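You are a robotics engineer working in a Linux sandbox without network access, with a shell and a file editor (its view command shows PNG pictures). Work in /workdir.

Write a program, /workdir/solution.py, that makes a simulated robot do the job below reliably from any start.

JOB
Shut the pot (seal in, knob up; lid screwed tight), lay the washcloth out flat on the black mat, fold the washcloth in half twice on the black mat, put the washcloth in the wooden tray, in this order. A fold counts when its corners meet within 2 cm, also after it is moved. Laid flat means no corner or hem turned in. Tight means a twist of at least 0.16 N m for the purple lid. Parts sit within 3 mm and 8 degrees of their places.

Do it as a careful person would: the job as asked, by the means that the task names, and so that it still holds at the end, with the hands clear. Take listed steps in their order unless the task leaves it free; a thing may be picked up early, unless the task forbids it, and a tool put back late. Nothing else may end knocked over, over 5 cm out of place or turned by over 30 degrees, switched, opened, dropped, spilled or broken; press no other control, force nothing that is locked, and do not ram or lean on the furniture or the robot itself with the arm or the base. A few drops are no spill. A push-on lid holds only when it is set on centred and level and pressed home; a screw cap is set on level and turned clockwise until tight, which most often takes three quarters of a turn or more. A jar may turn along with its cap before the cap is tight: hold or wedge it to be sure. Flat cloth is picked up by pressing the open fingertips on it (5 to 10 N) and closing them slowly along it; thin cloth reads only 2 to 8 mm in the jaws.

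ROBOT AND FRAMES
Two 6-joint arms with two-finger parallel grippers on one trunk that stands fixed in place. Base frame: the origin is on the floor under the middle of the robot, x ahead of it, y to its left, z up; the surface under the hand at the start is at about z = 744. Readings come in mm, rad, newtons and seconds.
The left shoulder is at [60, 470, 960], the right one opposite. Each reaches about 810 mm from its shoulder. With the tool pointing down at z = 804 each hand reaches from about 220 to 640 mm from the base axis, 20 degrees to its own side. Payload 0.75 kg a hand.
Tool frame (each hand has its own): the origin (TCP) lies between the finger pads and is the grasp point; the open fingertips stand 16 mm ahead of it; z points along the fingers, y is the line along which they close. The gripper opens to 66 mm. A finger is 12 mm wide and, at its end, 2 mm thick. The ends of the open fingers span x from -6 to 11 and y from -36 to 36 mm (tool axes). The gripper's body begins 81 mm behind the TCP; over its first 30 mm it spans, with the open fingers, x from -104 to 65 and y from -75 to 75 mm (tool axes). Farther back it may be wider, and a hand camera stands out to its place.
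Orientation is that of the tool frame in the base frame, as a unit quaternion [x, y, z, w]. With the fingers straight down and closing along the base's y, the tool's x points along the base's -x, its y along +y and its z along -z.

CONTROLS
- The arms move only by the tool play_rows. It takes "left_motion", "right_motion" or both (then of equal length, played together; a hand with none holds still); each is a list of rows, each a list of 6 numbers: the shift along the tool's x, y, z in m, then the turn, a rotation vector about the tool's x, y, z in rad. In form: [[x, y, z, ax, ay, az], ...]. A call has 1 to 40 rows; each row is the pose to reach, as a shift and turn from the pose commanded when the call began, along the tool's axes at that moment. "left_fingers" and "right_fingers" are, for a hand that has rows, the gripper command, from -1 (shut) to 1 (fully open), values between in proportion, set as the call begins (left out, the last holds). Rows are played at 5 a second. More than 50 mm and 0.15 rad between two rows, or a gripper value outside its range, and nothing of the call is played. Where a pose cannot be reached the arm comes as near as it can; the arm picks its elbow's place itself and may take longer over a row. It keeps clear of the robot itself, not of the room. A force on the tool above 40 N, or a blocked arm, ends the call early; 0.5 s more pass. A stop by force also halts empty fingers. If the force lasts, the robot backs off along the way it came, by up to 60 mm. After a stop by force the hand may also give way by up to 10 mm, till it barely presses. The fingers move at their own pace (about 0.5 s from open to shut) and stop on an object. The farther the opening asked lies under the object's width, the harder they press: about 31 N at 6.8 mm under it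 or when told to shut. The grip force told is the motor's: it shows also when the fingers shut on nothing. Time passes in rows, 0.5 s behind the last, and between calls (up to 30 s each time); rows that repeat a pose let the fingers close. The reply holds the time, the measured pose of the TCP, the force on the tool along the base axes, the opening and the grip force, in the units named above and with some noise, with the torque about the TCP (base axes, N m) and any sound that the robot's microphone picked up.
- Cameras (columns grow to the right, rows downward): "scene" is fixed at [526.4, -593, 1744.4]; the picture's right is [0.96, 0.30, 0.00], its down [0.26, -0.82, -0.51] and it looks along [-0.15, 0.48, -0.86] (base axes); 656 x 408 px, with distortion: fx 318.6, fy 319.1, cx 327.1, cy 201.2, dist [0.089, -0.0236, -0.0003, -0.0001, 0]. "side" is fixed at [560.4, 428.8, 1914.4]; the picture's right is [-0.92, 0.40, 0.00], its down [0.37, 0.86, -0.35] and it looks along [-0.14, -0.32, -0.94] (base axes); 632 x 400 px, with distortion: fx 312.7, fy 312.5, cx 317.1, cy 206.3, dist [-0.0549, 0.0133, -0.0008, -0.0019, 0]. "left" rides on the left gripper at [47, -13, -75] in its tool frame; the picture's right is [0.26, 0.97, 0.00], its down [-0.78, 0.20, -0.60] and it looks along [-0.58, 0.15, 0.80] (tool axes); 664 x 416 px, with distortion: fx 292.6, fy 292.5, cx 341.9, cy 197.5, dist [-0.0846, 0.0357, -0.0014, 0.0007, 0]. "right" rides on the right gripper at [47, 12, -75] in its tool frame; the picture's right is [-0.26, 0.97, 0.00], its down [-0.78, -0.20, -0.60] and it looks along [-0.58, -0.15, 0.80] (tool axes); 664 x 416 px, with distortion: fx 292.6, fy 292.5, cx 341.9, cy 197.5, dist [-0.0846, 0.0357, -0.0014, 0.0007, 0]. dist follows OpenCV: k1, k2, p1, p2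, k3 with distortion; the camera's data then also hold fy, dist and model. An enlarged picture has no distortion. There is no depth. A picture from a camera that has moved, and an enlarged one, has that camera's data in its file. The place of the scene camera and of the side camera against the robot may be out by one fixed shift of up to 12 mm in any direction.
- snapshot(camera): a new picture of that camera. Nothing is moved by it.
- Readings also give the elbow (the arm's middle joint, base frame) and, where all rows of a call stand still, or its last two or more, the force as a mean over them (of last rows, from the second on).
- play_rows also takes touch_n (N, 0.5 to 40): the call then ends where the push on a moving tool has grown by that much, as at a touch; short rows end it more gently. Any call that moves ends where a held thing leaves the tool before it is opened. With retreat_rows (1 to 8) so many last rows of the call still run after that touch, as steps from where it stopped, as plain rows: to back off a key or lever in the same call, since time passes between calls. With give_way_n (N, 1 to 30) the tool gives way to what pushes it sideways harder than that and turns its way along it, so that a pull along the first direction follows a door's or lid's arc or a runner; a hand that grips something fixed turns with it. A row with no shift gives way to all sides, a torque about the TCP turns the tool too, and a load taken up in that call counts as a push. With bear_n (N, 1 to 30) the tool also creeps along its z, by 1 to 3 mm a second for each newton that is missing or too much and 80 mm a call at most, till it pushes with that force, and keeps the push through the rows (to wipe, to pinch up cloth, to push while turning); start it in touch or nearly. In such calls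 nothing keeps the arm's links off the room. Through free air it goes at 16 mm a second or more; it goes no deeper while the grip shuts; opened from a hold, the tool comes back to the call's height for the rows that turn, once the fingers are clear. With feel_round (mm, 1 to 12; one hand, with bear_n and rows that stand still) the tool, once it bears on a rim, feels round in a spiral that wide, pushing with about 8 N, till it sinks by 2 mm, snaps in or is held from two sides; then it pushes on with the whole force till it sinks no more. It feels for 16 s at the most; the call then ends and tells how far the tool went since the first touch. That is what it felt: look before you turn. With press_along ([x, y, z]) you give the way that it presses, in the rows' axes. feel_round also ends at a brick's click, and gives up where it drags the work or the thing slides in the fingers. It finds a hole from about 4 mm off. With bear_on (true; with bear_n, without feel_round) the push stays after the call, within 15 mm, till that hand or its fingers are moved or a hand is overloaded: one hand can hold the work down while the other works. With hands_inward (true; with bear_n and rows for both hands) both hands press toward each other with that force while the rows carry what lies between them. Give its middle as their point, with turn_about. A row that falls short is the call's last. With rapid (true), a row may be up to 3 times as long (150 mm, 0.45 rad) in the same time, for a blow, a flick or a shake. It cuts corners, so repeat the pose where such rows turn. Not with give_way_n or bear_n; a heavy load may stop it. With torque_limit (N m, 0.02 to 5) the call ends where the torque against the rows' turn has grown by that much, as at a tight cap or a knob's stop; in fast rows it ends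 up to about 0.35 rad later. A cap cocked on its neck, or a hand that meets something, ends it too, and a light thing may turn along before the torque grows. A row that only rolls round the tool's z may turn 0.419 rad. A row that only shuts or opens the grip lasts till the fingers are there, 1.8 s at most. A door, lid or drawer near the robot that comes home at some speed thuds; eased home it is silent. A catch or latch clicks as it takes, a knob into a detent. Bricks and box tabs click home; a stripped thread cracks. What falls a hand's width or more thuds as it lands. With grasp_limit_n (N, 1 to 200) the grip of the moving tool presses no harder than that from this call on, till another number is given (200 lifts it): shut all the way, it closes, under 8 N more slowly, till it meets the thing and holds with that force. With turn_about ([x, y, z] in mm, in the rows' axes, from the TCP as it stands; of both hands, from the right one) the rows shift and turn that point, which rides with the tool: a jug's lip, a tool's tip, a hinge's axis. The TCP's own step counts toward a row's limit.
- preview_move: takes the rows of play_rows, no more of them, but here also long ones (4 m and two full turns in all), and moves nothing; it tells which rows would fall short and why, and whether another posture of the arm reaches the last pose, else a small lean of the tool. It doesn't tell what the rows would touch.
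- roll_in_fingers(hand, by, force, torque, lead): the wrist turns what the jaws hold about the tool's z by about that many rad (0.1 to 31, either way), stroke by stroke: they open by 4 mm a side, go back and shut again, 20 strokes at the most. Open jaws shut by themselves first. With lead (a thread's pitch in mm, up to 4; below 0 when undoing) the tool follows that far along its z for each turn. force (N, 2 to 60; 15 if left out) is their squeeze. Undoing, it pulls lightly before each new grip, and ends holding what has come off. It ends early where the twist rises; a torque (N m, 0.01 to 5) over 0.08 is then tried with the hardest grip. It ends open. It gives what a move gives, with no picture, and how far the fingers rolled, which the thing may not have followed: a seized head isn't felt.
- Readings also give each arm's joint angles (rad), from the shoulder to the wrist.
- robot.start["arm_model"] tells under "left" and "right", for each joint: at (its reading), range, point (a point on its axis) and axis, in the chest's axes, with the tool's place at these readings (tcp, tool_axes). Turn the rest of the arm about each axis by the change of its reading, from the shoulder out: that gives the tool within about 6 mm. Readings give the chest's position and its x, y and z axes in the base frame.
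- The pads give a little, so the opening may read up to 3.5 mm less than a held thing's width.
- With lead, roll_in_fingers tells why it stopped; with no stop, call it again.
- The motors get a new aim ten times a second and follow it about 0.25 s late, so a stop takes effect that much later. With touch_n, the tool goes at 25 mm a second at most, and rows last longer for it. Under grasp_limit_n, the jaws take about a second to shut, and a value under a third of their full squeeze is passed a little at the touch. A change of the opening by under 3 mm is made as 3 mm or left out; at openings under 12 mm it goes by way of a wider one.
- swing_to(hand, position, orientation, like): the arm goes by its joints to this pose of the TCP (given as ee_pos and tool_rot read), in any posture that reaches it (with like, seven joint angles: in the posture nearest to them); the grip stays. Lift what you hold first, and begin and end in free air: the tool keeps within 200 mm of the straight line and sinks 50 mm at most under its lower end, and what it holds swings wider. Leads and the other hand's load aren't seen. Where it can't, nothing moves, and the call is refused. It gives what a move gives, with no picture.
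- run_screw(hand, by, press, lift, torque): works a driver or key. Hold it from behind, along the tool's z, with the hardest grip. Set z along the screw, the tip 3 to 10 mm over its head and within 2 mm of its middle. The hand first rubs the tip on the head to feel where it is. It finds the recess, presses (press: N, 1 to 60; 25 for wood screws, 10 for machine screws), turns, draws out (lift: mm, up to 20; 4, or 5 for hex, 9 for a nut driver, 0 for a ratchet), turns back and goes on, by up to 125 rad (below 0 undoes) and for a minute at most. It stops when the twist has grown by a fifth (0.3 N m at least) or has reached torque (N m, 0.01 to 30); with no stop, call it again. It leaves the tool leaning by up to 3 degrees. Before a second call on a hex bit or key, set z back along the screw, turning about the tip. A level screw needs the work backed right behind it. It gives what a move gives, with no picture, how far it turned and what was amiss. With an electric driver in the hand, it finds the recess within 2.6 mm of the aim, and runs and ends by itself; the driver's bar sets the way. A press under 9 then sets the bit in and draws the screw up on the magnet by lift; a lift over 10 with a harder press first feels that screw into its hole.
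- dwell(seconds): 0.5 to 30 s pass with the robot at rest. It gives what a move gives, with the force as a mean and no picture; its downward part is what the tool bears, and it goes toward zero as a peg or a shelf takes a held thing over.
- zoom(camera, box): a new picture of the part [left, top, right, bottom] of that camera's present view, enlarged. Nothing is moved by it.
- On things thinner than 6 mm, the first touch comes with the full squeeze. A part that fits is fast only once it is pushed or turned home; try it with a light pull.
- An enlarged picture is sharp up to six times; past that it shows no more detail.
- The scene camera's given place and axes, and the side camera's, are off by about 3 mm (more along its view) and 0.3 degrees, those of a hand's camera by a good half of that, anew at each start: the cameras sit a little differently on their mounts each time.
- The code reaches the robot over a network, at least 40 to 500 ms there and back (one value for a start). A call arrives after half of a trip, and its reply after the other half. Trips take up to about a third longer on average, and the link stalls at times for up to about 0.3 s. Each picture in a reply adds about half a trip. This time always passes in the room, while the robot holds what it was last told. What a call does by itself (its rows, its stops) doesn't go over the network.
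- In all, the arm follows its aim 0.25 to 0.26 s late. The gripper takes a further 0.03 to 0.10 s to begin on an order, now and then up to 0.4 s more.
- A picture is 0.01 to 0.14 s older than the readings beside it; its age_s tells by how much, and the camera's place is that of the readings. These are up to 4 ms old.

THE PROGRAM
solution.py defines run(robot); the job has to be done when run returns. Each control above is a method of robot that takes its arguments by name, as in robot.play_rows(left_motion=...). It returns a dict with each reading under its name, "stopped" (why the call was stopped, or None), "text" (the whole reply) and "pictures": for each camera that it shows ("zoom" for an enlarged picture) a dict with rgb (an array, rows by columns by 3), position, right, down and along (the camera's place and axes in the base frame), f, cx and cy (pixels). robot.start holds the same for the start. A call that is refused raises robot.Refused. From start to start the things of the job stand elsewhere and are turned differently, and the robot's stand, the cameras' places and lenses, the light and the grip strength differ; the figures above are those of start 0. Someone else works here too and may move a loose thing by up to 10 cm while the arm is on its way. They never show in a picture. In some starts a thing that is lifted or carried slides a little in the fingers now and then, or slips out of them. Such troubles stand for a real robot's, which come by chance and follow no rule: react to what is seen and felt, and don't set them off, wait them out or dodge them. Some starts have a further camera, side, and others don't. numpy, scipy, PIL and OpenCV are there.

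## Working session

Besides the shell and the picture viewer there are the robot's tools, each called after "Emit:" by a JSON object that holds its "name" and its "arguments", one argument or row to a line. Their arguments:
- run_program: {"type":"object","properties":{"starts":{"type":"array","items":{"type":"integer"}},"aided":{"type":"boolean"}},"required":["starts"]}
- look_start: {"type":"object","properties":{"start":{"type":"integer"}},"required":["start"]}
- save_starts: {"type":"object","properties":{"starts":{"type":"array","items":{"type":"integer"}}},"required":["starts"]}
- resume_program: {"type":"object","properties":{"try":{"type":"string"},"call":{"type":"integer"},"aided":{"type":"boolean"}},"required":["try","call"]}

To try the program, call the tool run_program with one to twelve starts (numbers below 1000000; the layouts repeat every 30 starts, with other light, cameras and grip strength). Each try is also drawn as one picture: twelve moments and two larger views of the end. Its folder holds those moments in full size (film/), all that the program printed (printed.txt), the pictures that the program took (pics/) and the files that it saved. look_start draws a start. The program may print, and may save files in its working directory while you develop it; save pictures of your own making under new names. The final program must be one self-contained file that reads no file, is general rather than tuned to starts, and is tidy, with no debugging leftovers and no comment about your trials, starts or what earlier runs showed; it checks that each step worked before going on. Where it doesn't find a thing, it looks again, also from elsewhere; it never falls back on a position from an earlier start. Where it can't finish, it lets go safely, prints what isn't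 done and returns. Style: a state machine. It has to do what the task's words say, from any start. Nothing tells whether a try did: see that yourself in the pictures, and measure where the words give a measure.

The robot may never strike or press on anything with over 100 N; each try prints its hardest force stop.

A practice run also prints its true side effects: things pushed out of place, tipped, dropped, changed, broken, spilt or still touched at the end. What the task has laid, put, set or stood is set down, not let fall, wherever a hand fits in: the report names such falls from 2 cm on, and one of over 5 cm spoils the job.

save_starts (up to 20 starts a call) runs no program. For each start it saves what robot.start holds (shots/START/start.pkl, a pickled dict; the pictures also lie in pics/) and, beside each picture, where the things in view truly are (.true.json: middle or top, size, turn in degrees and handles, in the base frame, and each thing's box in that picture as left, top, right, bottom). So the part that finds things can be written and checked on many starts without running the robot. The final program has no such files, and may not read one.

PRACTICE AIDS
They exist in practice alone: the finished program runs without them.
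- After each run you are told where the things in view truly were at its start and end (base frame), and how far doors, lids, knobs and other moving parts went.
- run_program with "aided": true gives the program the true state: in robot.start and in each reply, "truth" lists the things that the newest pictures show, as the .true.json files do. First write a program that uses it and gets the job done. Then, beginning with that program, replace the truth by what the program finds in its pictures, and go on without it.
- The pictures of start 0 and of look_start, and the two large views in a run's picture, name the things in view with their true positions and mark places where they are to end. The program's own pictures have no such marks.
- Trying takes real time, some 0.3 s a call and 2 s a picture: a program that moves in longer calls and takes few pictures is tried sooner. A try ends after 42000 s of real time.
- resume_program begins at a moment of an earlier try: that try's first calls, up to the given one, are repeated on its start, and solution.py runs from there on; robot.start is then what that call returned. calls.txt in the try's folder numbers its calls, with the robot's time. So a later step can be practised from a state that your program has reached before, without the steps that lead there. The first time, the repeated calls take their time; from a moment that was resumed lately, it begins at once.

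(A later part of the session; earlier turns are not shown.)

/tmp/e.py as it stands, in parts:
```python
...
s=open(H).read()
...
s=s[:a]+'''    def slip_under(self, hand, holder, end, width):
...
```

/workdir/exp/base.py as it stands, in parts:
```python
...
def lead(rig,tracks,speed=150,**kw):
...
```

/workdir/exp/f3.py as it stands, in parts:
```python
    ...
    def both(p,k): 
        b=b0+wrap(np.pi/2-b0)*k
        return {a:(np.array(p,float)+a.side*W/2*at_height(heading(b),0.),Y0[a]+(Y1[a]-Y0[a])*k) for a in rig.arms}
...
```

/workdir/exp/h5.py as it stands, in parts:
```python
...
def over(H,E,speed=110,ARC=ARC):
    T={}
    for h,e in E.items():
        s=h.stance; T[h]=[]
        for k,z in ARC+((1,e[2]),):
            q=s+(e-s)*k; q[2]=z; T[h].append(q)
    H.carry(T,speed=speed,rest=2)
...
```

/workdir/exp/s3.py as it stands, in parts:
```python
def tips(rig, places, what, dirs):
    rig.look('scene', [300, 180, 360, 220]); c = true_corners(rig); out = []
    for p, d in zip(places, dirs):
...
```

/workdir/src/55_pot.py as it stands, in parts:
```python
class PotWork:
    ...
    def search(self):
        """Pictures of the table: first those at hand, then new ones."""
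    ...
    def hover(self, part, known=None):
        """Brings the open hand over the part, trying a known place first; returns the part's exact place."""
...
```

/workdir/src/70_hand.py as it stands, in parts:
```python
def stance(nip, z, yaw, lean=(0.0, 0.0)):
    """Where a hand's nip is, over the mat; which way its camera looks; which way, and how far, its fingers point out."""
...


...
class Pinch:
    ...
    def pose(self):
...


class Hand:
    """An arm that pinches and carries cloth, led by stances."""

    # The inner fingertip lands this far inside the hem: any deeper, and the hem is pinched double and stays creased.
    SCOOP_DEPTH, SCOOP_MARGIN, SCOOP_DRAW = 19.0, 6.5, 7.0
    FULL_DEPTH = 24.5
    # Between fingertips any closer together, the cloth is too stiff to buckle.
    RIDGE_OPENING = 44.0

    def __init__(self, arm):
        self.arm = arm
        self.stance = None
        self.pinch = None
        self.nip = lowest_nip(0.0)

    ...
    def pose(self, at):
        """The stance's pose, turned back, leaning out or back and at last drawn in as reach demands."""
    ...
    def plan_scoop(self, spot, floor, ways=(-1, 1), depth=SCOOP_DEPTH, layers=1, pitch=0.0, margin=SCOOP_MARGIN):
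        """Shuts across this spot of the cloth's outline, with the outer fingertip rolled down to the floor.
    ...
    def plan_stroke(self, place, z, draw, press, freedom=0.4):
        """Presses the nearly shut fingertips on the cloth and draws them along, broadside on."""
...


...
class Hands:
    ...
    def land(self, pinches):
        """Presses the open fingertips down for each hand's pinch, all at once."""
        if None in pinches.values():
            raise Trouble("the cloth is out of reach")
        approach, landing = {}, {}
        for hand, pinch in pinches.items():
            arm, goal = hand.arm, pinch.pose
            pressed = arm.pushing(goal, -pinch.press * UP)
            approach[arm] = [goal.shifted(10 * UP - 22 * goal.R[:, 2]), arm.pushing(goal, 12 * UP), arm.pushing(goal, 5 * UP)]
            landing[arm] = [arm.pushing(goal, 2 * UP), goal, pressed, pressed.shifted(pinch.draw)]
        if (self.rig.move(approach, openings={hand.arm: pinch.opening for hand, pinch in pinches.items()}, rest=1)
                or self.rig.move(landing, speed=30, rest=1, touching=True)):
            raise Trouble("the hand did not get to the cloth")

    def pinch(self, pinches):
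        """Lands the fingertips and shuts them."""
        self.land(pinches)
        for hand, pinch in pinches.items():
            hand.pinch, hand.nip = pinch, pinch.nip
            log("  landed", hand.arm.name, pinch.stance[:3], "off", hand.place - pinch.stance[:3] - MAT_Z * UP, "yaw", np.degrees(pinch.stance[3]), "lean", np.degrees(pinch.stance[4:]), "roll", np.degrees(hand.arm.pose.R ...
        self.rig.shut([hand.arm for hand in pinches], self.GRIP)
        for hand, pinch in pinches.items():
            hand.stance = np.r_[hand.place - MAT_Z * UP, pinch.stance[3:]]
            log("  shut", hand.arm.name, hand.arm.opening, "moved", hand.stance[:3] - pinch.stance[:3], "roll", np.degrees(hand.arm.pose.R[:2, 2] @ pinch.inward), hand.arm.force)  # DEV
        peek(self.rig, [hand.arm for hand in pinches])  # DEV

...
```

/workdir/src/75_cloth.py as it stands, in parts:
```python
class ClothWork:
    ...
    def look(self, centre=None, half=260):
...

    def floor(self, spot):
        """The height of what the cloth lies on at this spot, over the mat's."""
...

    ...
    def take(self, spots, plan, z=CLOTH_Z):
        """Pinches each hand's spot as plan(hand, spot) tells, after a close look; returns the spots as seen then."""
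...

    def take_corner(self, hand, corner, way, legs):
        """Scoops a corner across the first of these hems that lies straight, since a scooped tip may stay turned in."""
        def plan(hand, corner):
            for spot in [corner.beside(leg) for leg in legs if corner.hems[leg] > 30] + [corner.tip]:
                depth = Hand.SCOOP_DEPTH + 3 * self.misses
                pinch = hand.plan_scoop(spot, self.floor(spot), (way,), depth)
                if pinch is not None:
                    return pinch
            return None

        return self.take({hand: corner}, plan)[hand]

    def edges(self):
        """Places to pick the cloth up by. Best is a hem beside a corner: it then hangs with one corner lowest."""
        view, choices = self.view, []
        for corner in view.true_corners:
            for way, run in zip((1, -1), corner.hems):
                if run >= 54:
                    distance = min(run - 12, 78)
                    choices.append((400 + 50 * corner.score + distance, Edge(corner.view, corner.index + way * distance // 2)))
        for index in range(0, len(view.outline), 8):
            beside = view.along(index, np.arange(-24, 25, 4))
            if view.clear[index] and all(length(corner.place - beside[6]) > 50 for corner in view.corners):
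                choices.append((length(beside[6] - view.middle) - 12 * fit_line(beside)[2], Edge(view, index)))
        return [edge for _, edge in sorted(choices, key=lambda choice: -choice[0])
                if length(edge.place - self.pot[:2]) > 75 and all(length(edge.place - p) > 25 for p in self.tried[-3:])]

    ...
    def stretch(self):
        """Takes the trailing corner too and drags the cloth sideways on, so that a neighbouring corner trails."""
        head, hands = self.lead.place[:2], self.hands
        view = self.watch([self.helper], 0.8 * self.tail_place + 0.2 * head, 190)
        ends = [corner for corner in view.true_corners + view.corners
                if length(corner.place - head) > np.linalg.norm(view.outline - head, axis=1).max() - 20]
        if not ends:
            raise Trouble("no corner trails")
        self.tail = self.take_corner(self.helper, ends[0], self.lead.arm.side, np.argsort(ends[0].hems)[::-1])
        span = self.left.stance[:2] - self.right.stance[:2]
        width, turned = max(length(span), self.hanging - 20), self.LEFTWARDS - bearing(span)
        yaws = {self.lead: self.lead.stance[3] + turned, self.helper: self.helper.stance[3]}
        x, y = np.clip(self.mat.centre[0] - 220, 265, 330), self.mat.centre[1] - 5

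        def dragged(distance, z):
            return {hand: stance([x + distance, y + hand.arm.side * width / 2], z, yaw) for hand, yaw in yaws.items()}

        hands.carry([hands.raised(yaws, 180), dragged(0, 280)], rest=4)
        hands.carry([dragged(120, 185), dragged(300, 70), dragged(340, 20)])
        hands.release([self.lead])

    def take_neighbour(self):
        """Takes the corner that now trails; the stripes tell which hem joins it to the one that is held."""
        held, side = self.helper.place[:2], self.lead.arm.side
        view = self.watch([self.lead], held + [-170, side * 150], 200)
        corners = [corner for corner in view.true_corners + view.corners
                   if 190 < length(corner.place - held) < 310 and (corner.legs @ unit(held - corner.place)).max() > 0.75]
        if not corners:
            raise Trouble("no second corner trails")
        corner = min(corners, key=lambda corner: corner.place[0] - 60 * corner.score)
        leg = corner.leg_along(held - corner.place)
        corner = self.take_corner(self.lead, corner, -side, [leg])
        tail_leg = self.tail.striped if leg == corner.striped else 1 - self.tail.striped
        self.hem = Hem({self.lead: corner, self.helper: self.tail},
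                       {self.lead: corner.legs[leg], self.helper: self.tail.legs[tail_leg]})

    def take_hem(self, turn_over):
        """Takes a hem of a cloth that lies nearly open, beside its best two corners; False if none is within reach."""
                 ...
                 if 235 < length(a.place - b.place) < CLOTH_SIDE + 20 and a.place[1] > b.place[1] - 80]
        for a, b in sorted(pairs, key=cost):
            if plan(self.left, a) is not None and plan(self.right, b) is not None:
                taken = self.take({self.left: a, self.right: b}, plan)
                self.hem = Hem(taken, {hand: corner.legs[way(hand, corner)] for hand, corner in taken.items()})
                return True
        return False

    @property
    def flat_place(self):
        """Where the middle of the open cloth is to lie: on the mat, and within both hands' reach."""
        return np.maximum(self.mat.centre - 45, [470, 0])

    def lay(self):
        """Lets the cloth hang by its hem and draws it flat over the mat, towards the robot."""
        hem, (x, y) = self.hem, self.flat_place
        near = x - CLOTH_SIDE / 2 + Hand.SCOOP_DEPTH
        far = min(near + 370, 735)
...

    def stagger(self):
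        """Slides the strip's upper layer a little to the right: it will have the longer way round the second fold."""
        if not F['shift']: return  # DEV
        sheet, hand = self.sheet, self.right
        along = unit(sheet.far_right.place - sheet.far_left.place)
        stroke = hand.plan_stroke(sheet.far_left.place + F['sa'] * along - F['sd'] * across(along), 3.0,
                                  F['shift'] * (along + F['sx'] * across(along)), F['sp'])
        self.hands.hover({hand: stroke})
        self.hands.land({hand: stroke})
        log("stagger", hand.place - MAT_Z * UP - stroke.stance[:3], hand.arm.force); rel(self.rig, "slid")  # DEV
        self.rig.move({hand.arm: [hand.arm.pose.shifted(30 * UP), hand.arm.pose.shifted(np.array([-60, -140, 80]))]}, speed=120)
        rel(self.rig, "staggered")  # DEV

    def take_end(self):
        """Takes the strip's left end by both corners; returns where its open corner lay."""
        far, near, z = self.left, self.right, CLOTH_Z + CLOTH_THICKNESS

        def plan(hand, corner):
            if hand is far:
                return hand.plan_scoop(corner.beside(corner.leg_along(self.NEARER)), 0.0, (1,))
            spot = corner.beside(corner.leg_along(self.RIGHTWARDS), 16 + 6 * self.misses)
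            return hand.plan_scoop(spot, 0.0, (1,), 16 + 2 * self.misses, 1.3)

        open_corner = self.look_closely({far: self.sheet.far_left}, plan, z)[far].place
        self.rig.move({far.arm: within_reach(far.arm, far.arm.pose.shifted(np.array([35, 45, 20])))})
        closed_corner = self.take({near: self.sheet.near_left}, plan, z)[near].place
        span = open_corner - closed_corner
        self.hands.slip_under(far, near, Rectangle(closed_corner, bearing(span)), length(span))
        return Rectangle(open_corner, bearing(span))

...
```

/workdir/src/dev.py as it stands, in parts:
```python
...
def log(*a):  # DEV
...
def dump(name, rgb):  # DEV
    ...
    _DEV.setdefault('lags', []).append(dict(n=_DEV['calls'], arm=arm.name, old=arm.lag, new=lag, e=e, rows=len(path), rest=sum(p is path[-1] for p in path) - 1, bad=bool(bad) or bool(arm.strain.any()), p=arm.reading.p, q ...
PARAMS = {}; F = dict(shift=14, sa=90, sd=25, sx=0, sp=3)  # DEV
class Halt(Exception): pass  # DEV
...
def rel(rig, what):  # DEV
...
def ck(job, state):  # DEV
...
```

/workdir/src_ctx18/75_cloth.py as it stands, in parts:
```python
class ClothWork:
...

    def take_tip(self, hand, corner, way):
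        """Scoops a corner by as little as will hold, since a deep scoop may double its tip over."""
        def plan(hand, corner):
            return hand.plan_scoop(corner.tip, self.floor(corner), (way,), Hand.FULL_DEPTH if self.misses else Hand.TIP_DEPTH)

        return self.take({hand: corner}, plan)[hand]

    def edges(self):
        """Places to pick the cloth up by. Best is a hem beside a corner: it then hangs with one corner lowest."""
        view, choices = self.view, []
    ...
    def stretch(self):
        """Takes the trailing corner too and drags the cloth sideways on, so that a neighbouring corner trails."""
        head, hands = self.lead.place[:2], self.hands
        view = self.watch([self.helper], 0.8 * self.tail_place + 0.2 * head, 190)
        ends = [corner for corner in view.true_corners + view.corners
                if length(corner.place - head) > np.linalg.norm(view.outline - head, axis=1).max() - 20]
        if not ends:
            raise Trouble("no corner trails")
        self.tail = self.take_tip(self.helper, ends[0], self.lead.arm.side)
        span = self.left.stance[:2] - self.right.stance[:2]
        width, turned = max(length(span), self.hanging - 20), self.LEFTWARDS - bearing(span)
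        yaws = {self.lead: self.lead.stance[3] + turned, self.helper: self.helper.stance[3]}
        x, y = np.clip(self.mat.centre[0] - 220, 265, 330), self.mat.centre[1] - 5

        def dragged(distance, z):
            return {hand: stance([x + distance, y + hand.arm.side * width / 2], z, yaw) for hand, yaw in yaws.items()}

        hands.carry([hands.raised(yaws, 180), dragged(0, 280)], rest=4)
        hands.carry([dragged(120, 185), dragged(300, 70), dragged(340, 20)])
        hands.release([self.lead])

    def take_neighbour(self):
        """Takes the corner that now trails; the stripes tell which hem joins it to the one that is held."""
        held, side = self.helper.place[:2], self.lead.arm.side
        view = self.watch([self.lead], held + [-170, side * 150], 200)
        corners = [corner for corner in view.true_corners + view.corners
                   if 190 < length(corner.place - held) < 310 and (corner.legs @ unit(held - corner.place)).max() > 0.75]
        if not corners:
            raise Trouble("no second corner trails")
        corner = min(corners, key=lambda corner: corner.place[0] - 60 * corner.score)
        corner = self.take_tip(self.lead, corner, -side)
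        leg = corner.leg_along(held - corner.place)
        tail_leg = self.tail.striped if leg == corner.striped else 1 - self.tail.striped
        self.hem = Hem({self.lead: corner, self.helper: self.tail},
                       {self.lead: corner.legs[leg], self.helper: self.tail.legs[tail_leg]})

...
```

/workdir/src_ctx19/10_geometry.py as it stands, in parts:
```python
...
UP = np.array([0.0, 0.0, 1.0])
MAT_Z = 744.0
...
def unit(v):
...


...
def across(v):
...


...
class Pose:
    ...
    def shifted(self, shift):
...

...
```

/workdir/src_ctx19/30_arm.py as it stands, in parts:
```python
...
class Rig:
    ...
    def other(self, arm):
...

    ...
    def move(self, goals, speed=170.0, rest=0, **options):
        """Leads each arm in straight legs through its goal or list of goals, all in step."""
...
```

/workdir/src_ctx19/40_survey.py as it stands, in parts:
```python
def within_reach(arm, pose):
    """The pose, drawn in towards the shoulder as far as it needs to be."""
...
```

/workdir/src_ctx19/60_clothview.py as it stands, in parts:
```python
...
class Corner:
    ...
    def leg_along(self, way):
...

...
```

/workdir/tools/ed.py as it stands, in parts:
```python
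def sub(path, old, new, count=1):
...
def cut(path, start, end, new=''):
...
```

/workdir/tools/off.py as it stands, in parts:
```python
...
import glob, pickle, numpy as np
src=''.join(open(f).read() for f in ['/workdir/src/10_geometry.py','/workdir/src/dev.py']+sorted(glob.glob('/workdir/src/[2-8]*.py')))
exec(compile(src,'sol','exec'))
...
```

```bash
cd /workdir && cat > tools/tips.py <<'E'
import sys,re,glob,numpy as np
# tips.py RUN... : scoops in state stretch: own corner, true depth of the landing, opening
num=lambda s: np.array([float(v) for v in s.split()])
rows=[]
for r in sys.argv[1:]:
  for d in sorted(glob.glob('runs/%s_*'%r)):
    st=None;c=None;land={}
    for l in open(d+'/log.txt'):
        if 'STATE' in l: st=l.split()[3]
        m=re.search(r'cloth (\[\[.*\]\])',l)
        if m: c=np.array(eval(m.group(1)),float)
        m=re.search(r'landed (\w+) \[([^]]*)\] off \[([^]]*)\] yaw (\S+)',l)
        if m and c is not None:
            p=num(m.group(2))[:2]; o=num(m.group(3)); k=np.argmin(np.linalg.norm(c[:,:2]-p,axis=1)); y=np.radians(float(m.group(4))); n=np.array([-np.sin(y),np.cos(y)])
            land[m.group(1)]=(k,p,o,n,c[k].copy())
        m=re.search(r'shut (\w+) (\S+) moved',l)
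        if m and st in('stretch',) and m.group(1) in land:
            k,p,o,n,q=land[m.group(1)]; s=np.sign((p-q[:2])@n)
            rows.append((k%2,round(abs((p-q[:2])@n),1),d[5:],m.group(1)[0],k,'lat %.0f'%((p-q[:2])@[n[1],-n[0]]),'z',q[2],'draw %.0f'%(s*o[:2]@n),'OPEN',float(m.group(2))))
for r in sorted(rows): print(*r)
E
python3 tools/tips.py 162 117 | awk '$1==1' | cut -c1-100; python3 tools/tips.py 162 117 | awk '$1==0{printf "%s:%s ", $2,$NF}'; echo; grep -n "TIP_DEPTH\|FULL_DEPTH" src_ctx18/*.py
```

```text
1 0.4 117_start6 r 1 lat 8 z 14.0 draw 5 OPEN 1.1
1 1.7 117_start23 l 1 lat 1 z 1.0 draw 1 OPEN 1.4
1 1.9 117_start12 r 1 lat -1 z 1.0 draw 4 OPEN 1.2
1 1.9 162_start12 r 1 lat 0 z 1.0 draw 1 OPEN 1.2
1 2.0 162_start9 l 1 lat -0 z 1.0 draw -0 OPEN 1.3
1 2.3 117_start1 l 1 lat -3 z 1.0 draw 4 OPEN 1.8
1 2.4 162_start23 r 3 lat 8 z 7.0 draw 1 OPEN 0.0
1 2.9 162_start12 r 1 lat 1 z 1.0 draw 3 OPEN 1.7
1 3.0 117_start14 l 1 lat 0 z 1.0 draw 0 OPEN 1.3
1 3.0 162_start3 r 1 lat 1 z 1.0 draw 4 OPEN 1.4
1 3.2 162_start0 l 3 lat 1 z 4.0 draw 1 OPEN 1.2
1 3.5 162_start5 r 3 lat 6 z 12.0 draw 0 OPEN 1.7
1 3.6 117_start8 r 1 lat 6 z 8.0 draw 1 OPEN 1.5
1 3.9 117_start2 r 1 lat 3 z 12.0 draw 2 OPEN 1.4
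1 3.9 162_start1 r 3 lat -1 z 1.0 draw 6 OPEN 1.5
1 4.0 162_start5 r 1 lat 9 z 1.0 draw 1 OPEN 1.7
1 4.1 117_start0 l 3 lat 1 z 2.0 draw 1 OPEN 1.2
1 4.1 162_start1 l 3 lat 3 z 5.0 draw 1 OPEN 1.3
1 4.2 162_start5 r 1 lat 1 z 1.0 draw -1 OPEN 1.4
1 4.2 162_start8 l 1 lat -1 z 1.0 draw 2 OPEN 1.5
1 4.4 162_start8 l 1 lat -1 z 1.0 draw 1 OPEN 1.5
1 4.5 117_start5 l 3 lat 2 z 4.0 draw 0 OPEN 1.4
1 4.7 117_start3 l 3 lat 2 z 9.0 draw -0 OPEN 1.2
1 4.9 162_start1 l 1 lat 1 z 1.0 draw 4 OPEN 1.1
1 5.0 117_start24 l 3 lat 2 z 2.0 draw 1 OPEN 1.4
1 5.0 162_start23 r 1 lat 1 z 8.0 draw 5 OPEN 1.6
1 5.2 162_start14 l 3 lat 3 z 11.0 draw 3 OPEN 1.4
1 5.3 162_start23 r 3 lat 6 z 4.0 draw 1 OPEN 1.6
1 5.6 117_start9 l 3 lat 1 z 1.0 draw 3 OPEN 1.3
1 5.7 162_start2 l 1 lat 2 z 1.0 draw 1 OPEN 1.7
1 5.7 162_start24 l 3 lat -1 z 1.0 draw 3 OPEN 1.4
1 6.6 162_start9 l 3 lat 2 z 1.0 draw 4 OPEN 1.7
1 7.6 162_start8 l 3 lat -2 z 19.0 draw -1 OPEN 0.0
1 9.9 162_start6 r 1 lat -17 z 6.0 draw -2 OPEN 0.0
1 10.4 162_start6 r 1 lat -30 z 1.0 draw -2 OPEN 1.8
0.5:1.9 0.7:0.0 0.8:0.0 0.9:0.0 1.2:0.0 1.2:0.0 1.7:1.7 1.9:1.5 2.0:0.0 2.3:0.0 2.4:1.8 2.4:5.1 2.8:0.0 3.1:8.5 3.4:0.0 3.4:1.5 3.5:1.4 3.5:1.1 3.6:0.0 3.7:0.0 3.7:0.0 3.9:0.0 4.2:1.5 4.2:1.6 4.3:1.7 4.4:1.4 4.4:0.0 4.5:0.0 4.6:1.8 4.6:0.0 4.6:0.2 4.7:0.0 4.7:0.0 4.8:0.0 4.9:1.5 5.2:0.0 5.3:0.0 5.3:0.0 5.5:0.0 5.6:1.9 6.3:1.6 6.4:1.6 6.6:1.5 6.8:4.3 7.1:1.5 7.1:1.9 7.5:1.7 7.6:1.8 7.7:1.9 7.8:7.1 7.9:1.6 8.1:1.7 8.4:1.6 8.4:1.8 8.7:1.7 9.1:1.8 9.1:1.7 9.8:2.1 10.8:6.2 43.3:1.7 
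src_ctx18/70_hand.py:32:    TIP_DEPTH, FULL_DEPTH = 17.0, 24.5
src_ctx18/75_cloth.py:92:            return hand.plan_scoop(corner.tip, self.floor(corner), (way,), Hand.FULL_DEPTH if self.misses else Hand.TIP_DEPTH)
src_ctx18/75_cloth.py:114:            return hand.plan_scoop(edge, self.floor(edge), depth=Hand.FULL_DEPTH)
```

```bash
cd /workdir && cat > tools/ends.py <<'E'
import sys,re,glob,numpy as np
# ends.py RUN... : per held corner of each lay: parity, opening, final yaw, resulting z / pull-in
num=lambda s: np.array([float(v) for v in s.split()])
rows=[]
for r in sys.argv[1:]:
  for d in sorted(glob.glob('runs/%s_*'%r)):
    st=prev=None;c=None;car={};op={}
    for l in open(d+'/log.txt'):
        if 'STATE' in l: prev,st=st,l.split()[3]
        m=re.search(r'cloth (\[\[.*\]\]) open (\S+)',l)
        if m: c=np.array(eval(m.group(1)),float); o=float(m.group(2))
        m=re.search(r'shut (\w+) (\S+) moved',l)
        if m: op[m.group(1)]=float(m.group(2))
        m=re.search(r'carried (\w+) (\S+) \[([^]]*)\] .* yaw (\S+)',l)
        if m: car[m.group(1)]=(num(m.group(3)),float(m.group(4)),float(m.group(2)))
        m=re.search(r'sheet .* gaps \[([^]]*)\]',l)
        if m and st=='lay' and o>0.9:
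            g=num(m.group(1))
            for h,j in (('left',1),('right',2)):
                p,y,o2=car[h]; k=int(np.argmin(np.linalg.norm(c[:,:2]-p[:2],axis=1)))
                a,b=(np.linalg.norm(c[k,:2]-c[(k+s)%4,:2]) for s in (1,-1)); dg=np.linalg.norm(c[k,:2]-c[(k+2)%4,:2])
                rows.append((prev[:3],k%2,h[0],int(round(y/15)*15),d[5:].replace('start',''),l[1:l.index(' ')],'op',op[h],o2,'endz %.0f'%p[2],'-> z',int(c[k,2]),'gap %.0f'%g[j],'diag %.0f'%(dg-417)))
for r in sorted(rows): print(*r)
E
python3 tools/ends.py 162 117 | cut -c1-90
```

```text
jud 0 l -90 117_2 181 op 1.9 1.7 endz 10 -> z 10 gap 10 diag -2
jud 0 l -90 117_2 200 op 1.9 1.7 endz 9 -> z 11 gap 6 diag 0
jud 0 l -90 162_12 102 op 1.7 1.4 endz 4 -> z 1 gap 3 diag 1
jud 0 l -90 162_12 121 op 1.9 1.7 endz 7 -> z 1 gap 6 diag -4
jud 0 l -90 162_12 140 op 1.7 1.4 endz 10 -> z 1 gap 4 diag 0
jud 0 l -90 162_12 159 op 1.7 1.7 endz 8 -> z 2 gap 5 diag -3
jud 0 l -90 162_23 102 op 1.8 1.6 endz 12 -> z 1 gap 12 diag 0
jud 0 l -90 162_23 121 op 1.6 1.6 endz 7 -> z 4 gap 4 diag -2
jud 0 l -90 162_23 140 op 1.6 1.6 endz 10 -> z 3 gap 6 diag -2
jud 0 l -90 162_23 159 op 3.5 1.8 endz 9 -> z 2 gap 1 diag 0
jud 0 l -90 162_5 235 op 2.4 2.0 endz 8 -> z 8 gap 2 diag -6
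jud 0 l -90 162_5 254 op 2.0 1.7 endz 5 -> z 8 gap 4 diag -3
jud 0 l -90 162_5 273 op 2.0 1.7 endz 4 -> z 5 gap 5 diag -1
jud 0 l -90 162_5 292 op 2.0 1.7 endz 7 -> z 4 gap 6 diag -1
jud 0 l -75 117_14 161 op 2.2 2.1 endz 13 -> z 5 gap 0 diag -11
jud 0 l -75 117_14 199 op 1.8 1.6 endz 12 -> z 1 gap 1 diag -9
jud 0 l -75 117_14 271 op 1.8 0.8 endz 10 -> z 11 gap 1 diag -3
jud 0 r 60 117_14 290 op 1.8 1.8 endz 11 -> z 2 gap 2 diag -1
jud 0 r 75 117_14 180 op 1.8 1.6 endz 8 -> z 7 gap 1 diag -8
jud 0 r 75 117_14 218 op 1.6 1.6 endz 8 -> z 11 gap 1 diag -7
jud 0 r 90 117_1 122 op 2.0 1.8 endz 10 -> z 2 gap 2 diag 3
jud 0 r 90 117_5 103 op 2.0 1.7 endz 6 -> z 3 gap 2 diag 0
jud 0 r 90 117_6 102 op 2.0 1.8 endz 10 -> z 1 gap 0 diag 0
jud 0 r 90 162_0 102 op 2.0 1.6 endz 9 -> z 6 gap 3 diag 0
jud 0 r 90 162_2 137 op 1.9 1.4 endz 8 -> z 1 gap 2 diag 3
jud 0 r 90 162_2 156 op 1.7 1.7 endz 9 -> z 1 gap 4 diag 0
jud 0 r 90 162_24 152 op 1.8 1.4 endz 5 -> z 3 gap 2 diag 2
jud 0 r 105 117_8 102 op 1.9 1.9 endz 9 -> z 5 gap 1 diag -2
jud 1 l -90 117_1 122 op 2.0 1.8 endz 4 -> z 1 gap 4 diag -14
jud 1 l -90 117_14 290 op 1.4 1.4 endz 8 -> z 8 gap 2 diag -17
jud 1 l -90 117_5 103 op 8.2 1.4 endz 7 -> z 8 gap 2 diag -4
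jud 1 l -90 117_8 102 op 3.7 1.9 endz 14 -> z 1 gap 1 diag 4
jud 1 l -90 162_0 102 op 1.2 0.8 endz 7 -> z 3 gap 1 diag -8
jud 1 l -90 162_2 137 op 1.9 1.9 endz 10 -> z 9 gap 11 diag -5
jud 1 l -90 162_2 156 op 1.9 1.4 endz 8 -> z 6 gap 8 diag -3
jud 1 l -90 162_24 152 op 1.4 1.4 endz 10 -> z 6 gap 4 diag -3
jud 1 l -75 117_14 180 op 1.6 1.4 endz 9 -> z 4 gap 1 diag -31
jud 1 l -75 117_14 218 op 1.8 1.6 endz 8 -> z 10 gap 5 diag -32
jud 1 l -75 117_6 102 op 1.8 1.8 endz 7 -> z 10 gap 5 diag -19
jud 1 r 75 117_14 161 op 1.8 1.6 endz 10 -> z 1 gap 7 diag -32
jud 1 r 75 117_14 199 op 1.8 1.6 endz 11 -> z 1 gap 6 diag -18
jud 1 r 75 117_14 271 op 1.6 1.6 endz 9 -> z 1 gap 2 diag -21
jud 1 r 90 117_2 181 op 1.9 1.7 endz 8 -> z 7 gap 0 diag -1
jud 1 r 90 117_2 200 op 2.4 1.9 endz 8 -> z 14 gap 4 diag -6
jud 1 r 90 162_12 102 op 1.7 1.4 endz 5 -> z 1 gap 11 diag -9
jud 1 r 90 162_12 121 op 1.7 1.7 endz 6 -> z 1 gap 10 diag -8
jud 1 r 90 162_12 140 op 1.9 1.7 endz 5 -> z 1 gap 11 diag -8
jud 1 r 90 162_12 159 op 1.9 1.7 endz 4 -> z 1 gap 10 diag -9
jud 1 r 90 162_23 102 op 1.6 1.6 endz 6 -> z 1 gap 9 diag -19
jud 1 r 90 162_23 121 op 1.6 1.6 endz 7 -> z 1 gap 10 diag -17
jud 1 r 90 162_23 140 op 1.8 1.6 endz 9 -> z 1 gap 11 diag -15
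jud 1 r 90 162_23 159 op 1.6 1.6 endz 8 -> z 1 gap 10 diag -19
jud 1 r 90 162_5 235 op 2.0 1.7 endz 9 -> z 1 gap 10 diag -14
jud 1 r 90 162_5 254 op 2.0 1.7 endz 7 -> z 1 gap 12 diag -11
jud 1 r 90 162_5 273 op 2.0 1.7 endz 8 -> z 1 gap 12 diag -17
jud 1 r 90 162_5 292 op 1.7 1.7 endz 8 -> z 1 gap 12 diag -17
str 0 l -135 117_12 83 op 1.7 1.9 endz 5 -> z 1 gap 6 diag -5
str 0 l -135 117_2 162 op 1.7 1.7 endz 9 -> z 9 gap 9 diag -3
str 0 l -135 117_6 83 op 1.8 1.8 endz 12 -> z 6 gap 4 diag -15
str 0 l -135 162_1 183 op 1.8 1.8 endz 5 -> z 9 gap 1 diag -5
str 0 l -135 162_12 217 op 1.9 1.7 endz 7 -> z 7 gap 4 diag -6
str 0 l -135 162_23 83 op 2.1 1.8 endz 12 -> z 1 gap 10 diag -4
str 0 l -135 162_3 83 op 1.7 1.7 endz 6 -> z 4 gap 2 diag -1
str 0 l -120 162_12 83 op 1.9 1.9 endz 8 -> z 2 gap 5 diag -5
str 0 l 30 162_5 216 op 5.1 1.4 endz 12 -> z 11 gap 3 diag -8
str 0 r -45 117_1 103 op 1.8 1.5 endz 9 -> z 5 gap 3 diag 2
str 0 r -45 117_14 134 op 1.6 1.4 endz 10 -> z 5 gap 1 diag -0
str 0 r -45 117_23 139 op 1.8 1.2 endz 7 -> z 2 gap 3 diag 5
str 0 r -45 117_5 84 op 1.7 1.7 endz 7 -> z 8 gap 8 diag -5
str 0 r -45 162_2 118 op 1.9 1.7 endz 10 -> z 1 gap 1 diag -3
str 0 r -45 162_8 227 op 1.5 1.5 endz 7 -> z 6 gap 2 diag -0
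str 0 r 135 117_0 83 op 1.6 1.6 endz 10 -> z 2 gap 3 diag 0
str 0 r 135 117_3 75 op 1.4 1.4 endz 9 -> z 8 gap 3 diag -1
str 0 r 135 162_0 83 op 1.6 1.6 endz 11 -> z 2 gap 3 diag 1
str 0 r 135 162_14 125 op 1.1 0.8 endz 7 -> z 9 gap 4 diag -5
str 0 r 135 162_24 133 op 1.8 1.4 endz 6 -> z 5 gap 5 diag -2
str 0 r 135 162_8 83 op 1.5 1.5 endz 10 -> z 6 gap 5 diag 1
str 0 r 135 162_9 269 op 1.5 1.5 endz 12 -> z 12 gap 14 diag -4
str 0 r 150 117_24 83 op 1.4 1.4 endz 5 -> z 6 gap 6 diag -4
str 0 r 150 117_9 91 op 1.7 1.5 endz 9 -> z 8 gap 6 diag -0
str 1 l -135 117_0 83 op 1.2 1.2 endz 9 -> z 4 gap 0 diag -6
str 1 l -135 117_14 134 op 1.3 1.3 endz 8 -> z 4 gap 3 diag -44
str 1 l -135 117_23 139 op 1.4 1.2 endz 5 -> z 7 gap 3 diag -10
str 1 l -135 117_24 83 op 1.4 1.1 endz 10 -> z 5 gap 2 diag -0
str 1 l -135 117_3 75 op 1.2 0.9 endz 6 -> z 7 gap 0 diag -2
str 1 l -135 117_5 84 op 1.4 1.4 endz 7 -> z 6 gap 1 diag -6
str 1 l -135 117_9 91 op 1.3 1.3 endz 10 -> z 4 gap 1 diag -8
str 1 l -135 162_0 83 op 1.2 1.2 endz 9 -> z 4 gap 0 diag -8
str 1 l -135 162_14 125 op 1.4 1.3 endz 10 -> z 7 gap 3 diag 0
str 1 l -135 162_24 133 op 1.4 1.4 endz 8 -> z 7 gap 9 diag -5
str 1 l -135 162_8 227 op 1.5 1.1 endz 9 -> z 5 gap 6 diag -5
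str 1 l -135 162_8 83 op 1.5 1.5 endz 7 -> z 4 gap 4 diag -4
str 1 l -135 162_9 269 op 1.3 1.3 endz 9 -> z 2 gap 3 diag -16
str 1 l -120 117_1 103 op 1.8 1.1 endz 9 -> z 1 gap 10 diag -21
str 1 l -120 162_2 118 op 1.7 1.4 endz 9 -> z 6 gap 10 diag -6
str 1 r -45 162_1 183 op 1.5 1.3 endz 6 -> z 7 gap 3 diag -3
str 1 r -45 162_12 217 op 1.2 1.2 endz 6 -> z 7 gap 4 diag -3
str 1 r 120 162_5 216 op 1.7 1.7 endz 10 -> z 1 gap 14 diag -16
str 1 r 135 117_12 83 op 1.2 1.2 endz 7 -> z 6 gap 2 diag -0
str 1 r 135 117_6 83 op 1.1 0.7 endz 11 -> z 15 gap 1 diag -15
str 1 r 135 162_12 83 op 1.7 1.7 endz 8 -> z 1 gap 11 diag -10
str 1 r 135 162_3 83 op 1.4 1.2 endz 7 -> z 5 gap 3 diag -1
str 1 r 150 117_2 162 op 1.4 1.2 endz 13 -> z 12 gap 4 diag -5
str 1 r 150 162_23 83 op 1.6 1.4 endz 8 -> z 1 gap 10 diag -17
```

```bash
cd /workdir
PYTHONPATH=tools python3 - <<'E'
from ed import *
cut(C,'    def take_corner(self, hand, corner, way, legs):','    def edges(self):','''    def take_tip(self, hand, corner, way):
        """Scoops a corner by as little as will hold, since a deep scoop may double its tip over."""
        def plan(hand, corner):
            depth = Hand.FULL_DEPTH if self.misses else Hand.TIP_DEPTH
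            return hand.plan_scoop(corner.tip, self.floor(corner), (way,), depth)

        return self.take({hand: corner}, plan)[hand]

''')
sub(C,'self.take_corner(self.helper, ends[0], self.lead.arm.side, np.argsort(ends[0].hems)[::-1])','self.take_tip(self.helper, ends[0], self.lead.arm.side)')
sub(C,'''        leg = corner.leg_along(held - corner.place)
        corner = self.take_corner(self.lead, corner, -side, [leg])
''','''        corner = self.take_tip(self.lead, corner, -side)
        leg = corner.leg_along(held - corner.place)
''')
sub(H,'    FULL_DEPTH = 24.5\n','    TIP_DEPTH, FULL_DEPTH = 16.0, 24.5\n')
sub(C,'''    @property
    def lies_flat(self):''','''    def smooth(self, corner, other):
        """Strokes the hem out to this corner, while the second hand holds it down near the other one."""
        hand, holder = self.hands.both[::1 if corner.place[1] > other.place[1] else -1]
        outward = unit(corner.place - other.place)
        inward = across(outward) * np.sign(across(outward) @ corner.inward)
        start = corner.place + F['ma'] * inward - F['ml'] * outward
        strokes = {hand: hand.plan_stroke(start, 1.5, (F['ml'] + 12) * outward, F['mp']),
                   holder: holder.plan_stroke(other.place + 25 * inward + 45 * outward, 1.5, -0.1 * outward, 9.0)}
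        self.hands.stroke(strokes)

    @property
    def lies_flat(self):''')
cut(C,'    def stagger(self):','    def take_end(self):','''    def stagger(self):
        """Slides the strip's upper layer a little to the right: it will have the longer way round the second fold."""
        sheet, hand = self.sheet, self.right
        along = unit(sheet.far_right.place - sheet.far_left.place)
        place = sheet.far_left.place + 90 * along - 25 * across(along)
        self.hands.stroke({hand: hand.plan_stroke(place, 3.0, F['shift'] * along, 3.0)})
        self.rig.move({hand.arm: hand.arm.pose.shifted(np.array([-60, -140, 40]))})
        rel(self.rig, "staggered")  # DEV

''')
sub(H,'''    def pinch(self, pinches):''','''    def stroke(self, strokes):
        """Lands the fingertips, draws them along and lifts them."""
        self.hover(strokes)
        self.land(strokes)
        for hand, s in strokes.items(): log("  stroked", hand.arm.name, s.stance[:3], "by", hand.place - MAT_Z * UP - s.stance[:3], hand.arm.force)  # DEV
        self.rig.move({hand.arm: within_reach(hand.arm, hand.arm.pose.shifted(40 * UP)) for hand in strokes}, speed=80)

    def pinch(self, pinches):''')
sub(H,'or self.rig.move(landing, speed=30, rest=1, touching=True)):','or self.rig.move(landing, speed=30, rest=1, touching=True)):')
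sub('src/dev.py',"F = dict(shift=14, sa=90, sd=25, sx=0, sp=3)","F = dict(shift=11, ma=8, ml=65, mp=3)")
E
cat > exp/v2.py <<'E'
def experiment(job):  # DEV
    c = job.cloth
    def sm(*names):
        for a, b in names:
            log('SMOOTH', a); s = c.sheet
            try: c.smooth(getattr(s, a), getattr(s, b))
            except Trouble as t: log('TROUBLE', t)
        c.look(c.flat_place, 210); log('SEEN')
    near = (('near_left', 'near_right'), ('near_right', 'near_left')); far = (('far_left', 'far_right'), ('far_right', 'far_left'))
    try:
        c.take_hem(True); c.lay(); log('SEEN'); ck(job, 'judge_cloth')
        sm(*far); sm(*near)
    except Trouble as t: log('TROUBLE', t); dump('trouble', job.rig.look('scene').rgb)
E
./mk 'peek=1,lax=1' exp/v2.py; cat runs/162_start12/ck.idx | cut -c1-40 | head -8
```

```text
('021_find_cloth', 24.6, [300.4, 431.8, 
('027_judge_cloth', 30.3, [420.2, 391.7,
('028_trail', 31.5, [420.3, 391.8, 1171.
('043_stretch', 66.8, [649.3, 151.9, 769
('074_lay', 119.5, [460.2, -8.5, 760.9, 
('084_judge_cloth', 142.6, [351.9, 163.6
('093_lay', 153.3, [362.6, 125.7, 761.0,
('103_judge_cloth', 175.7, [351.2, 167.0
```

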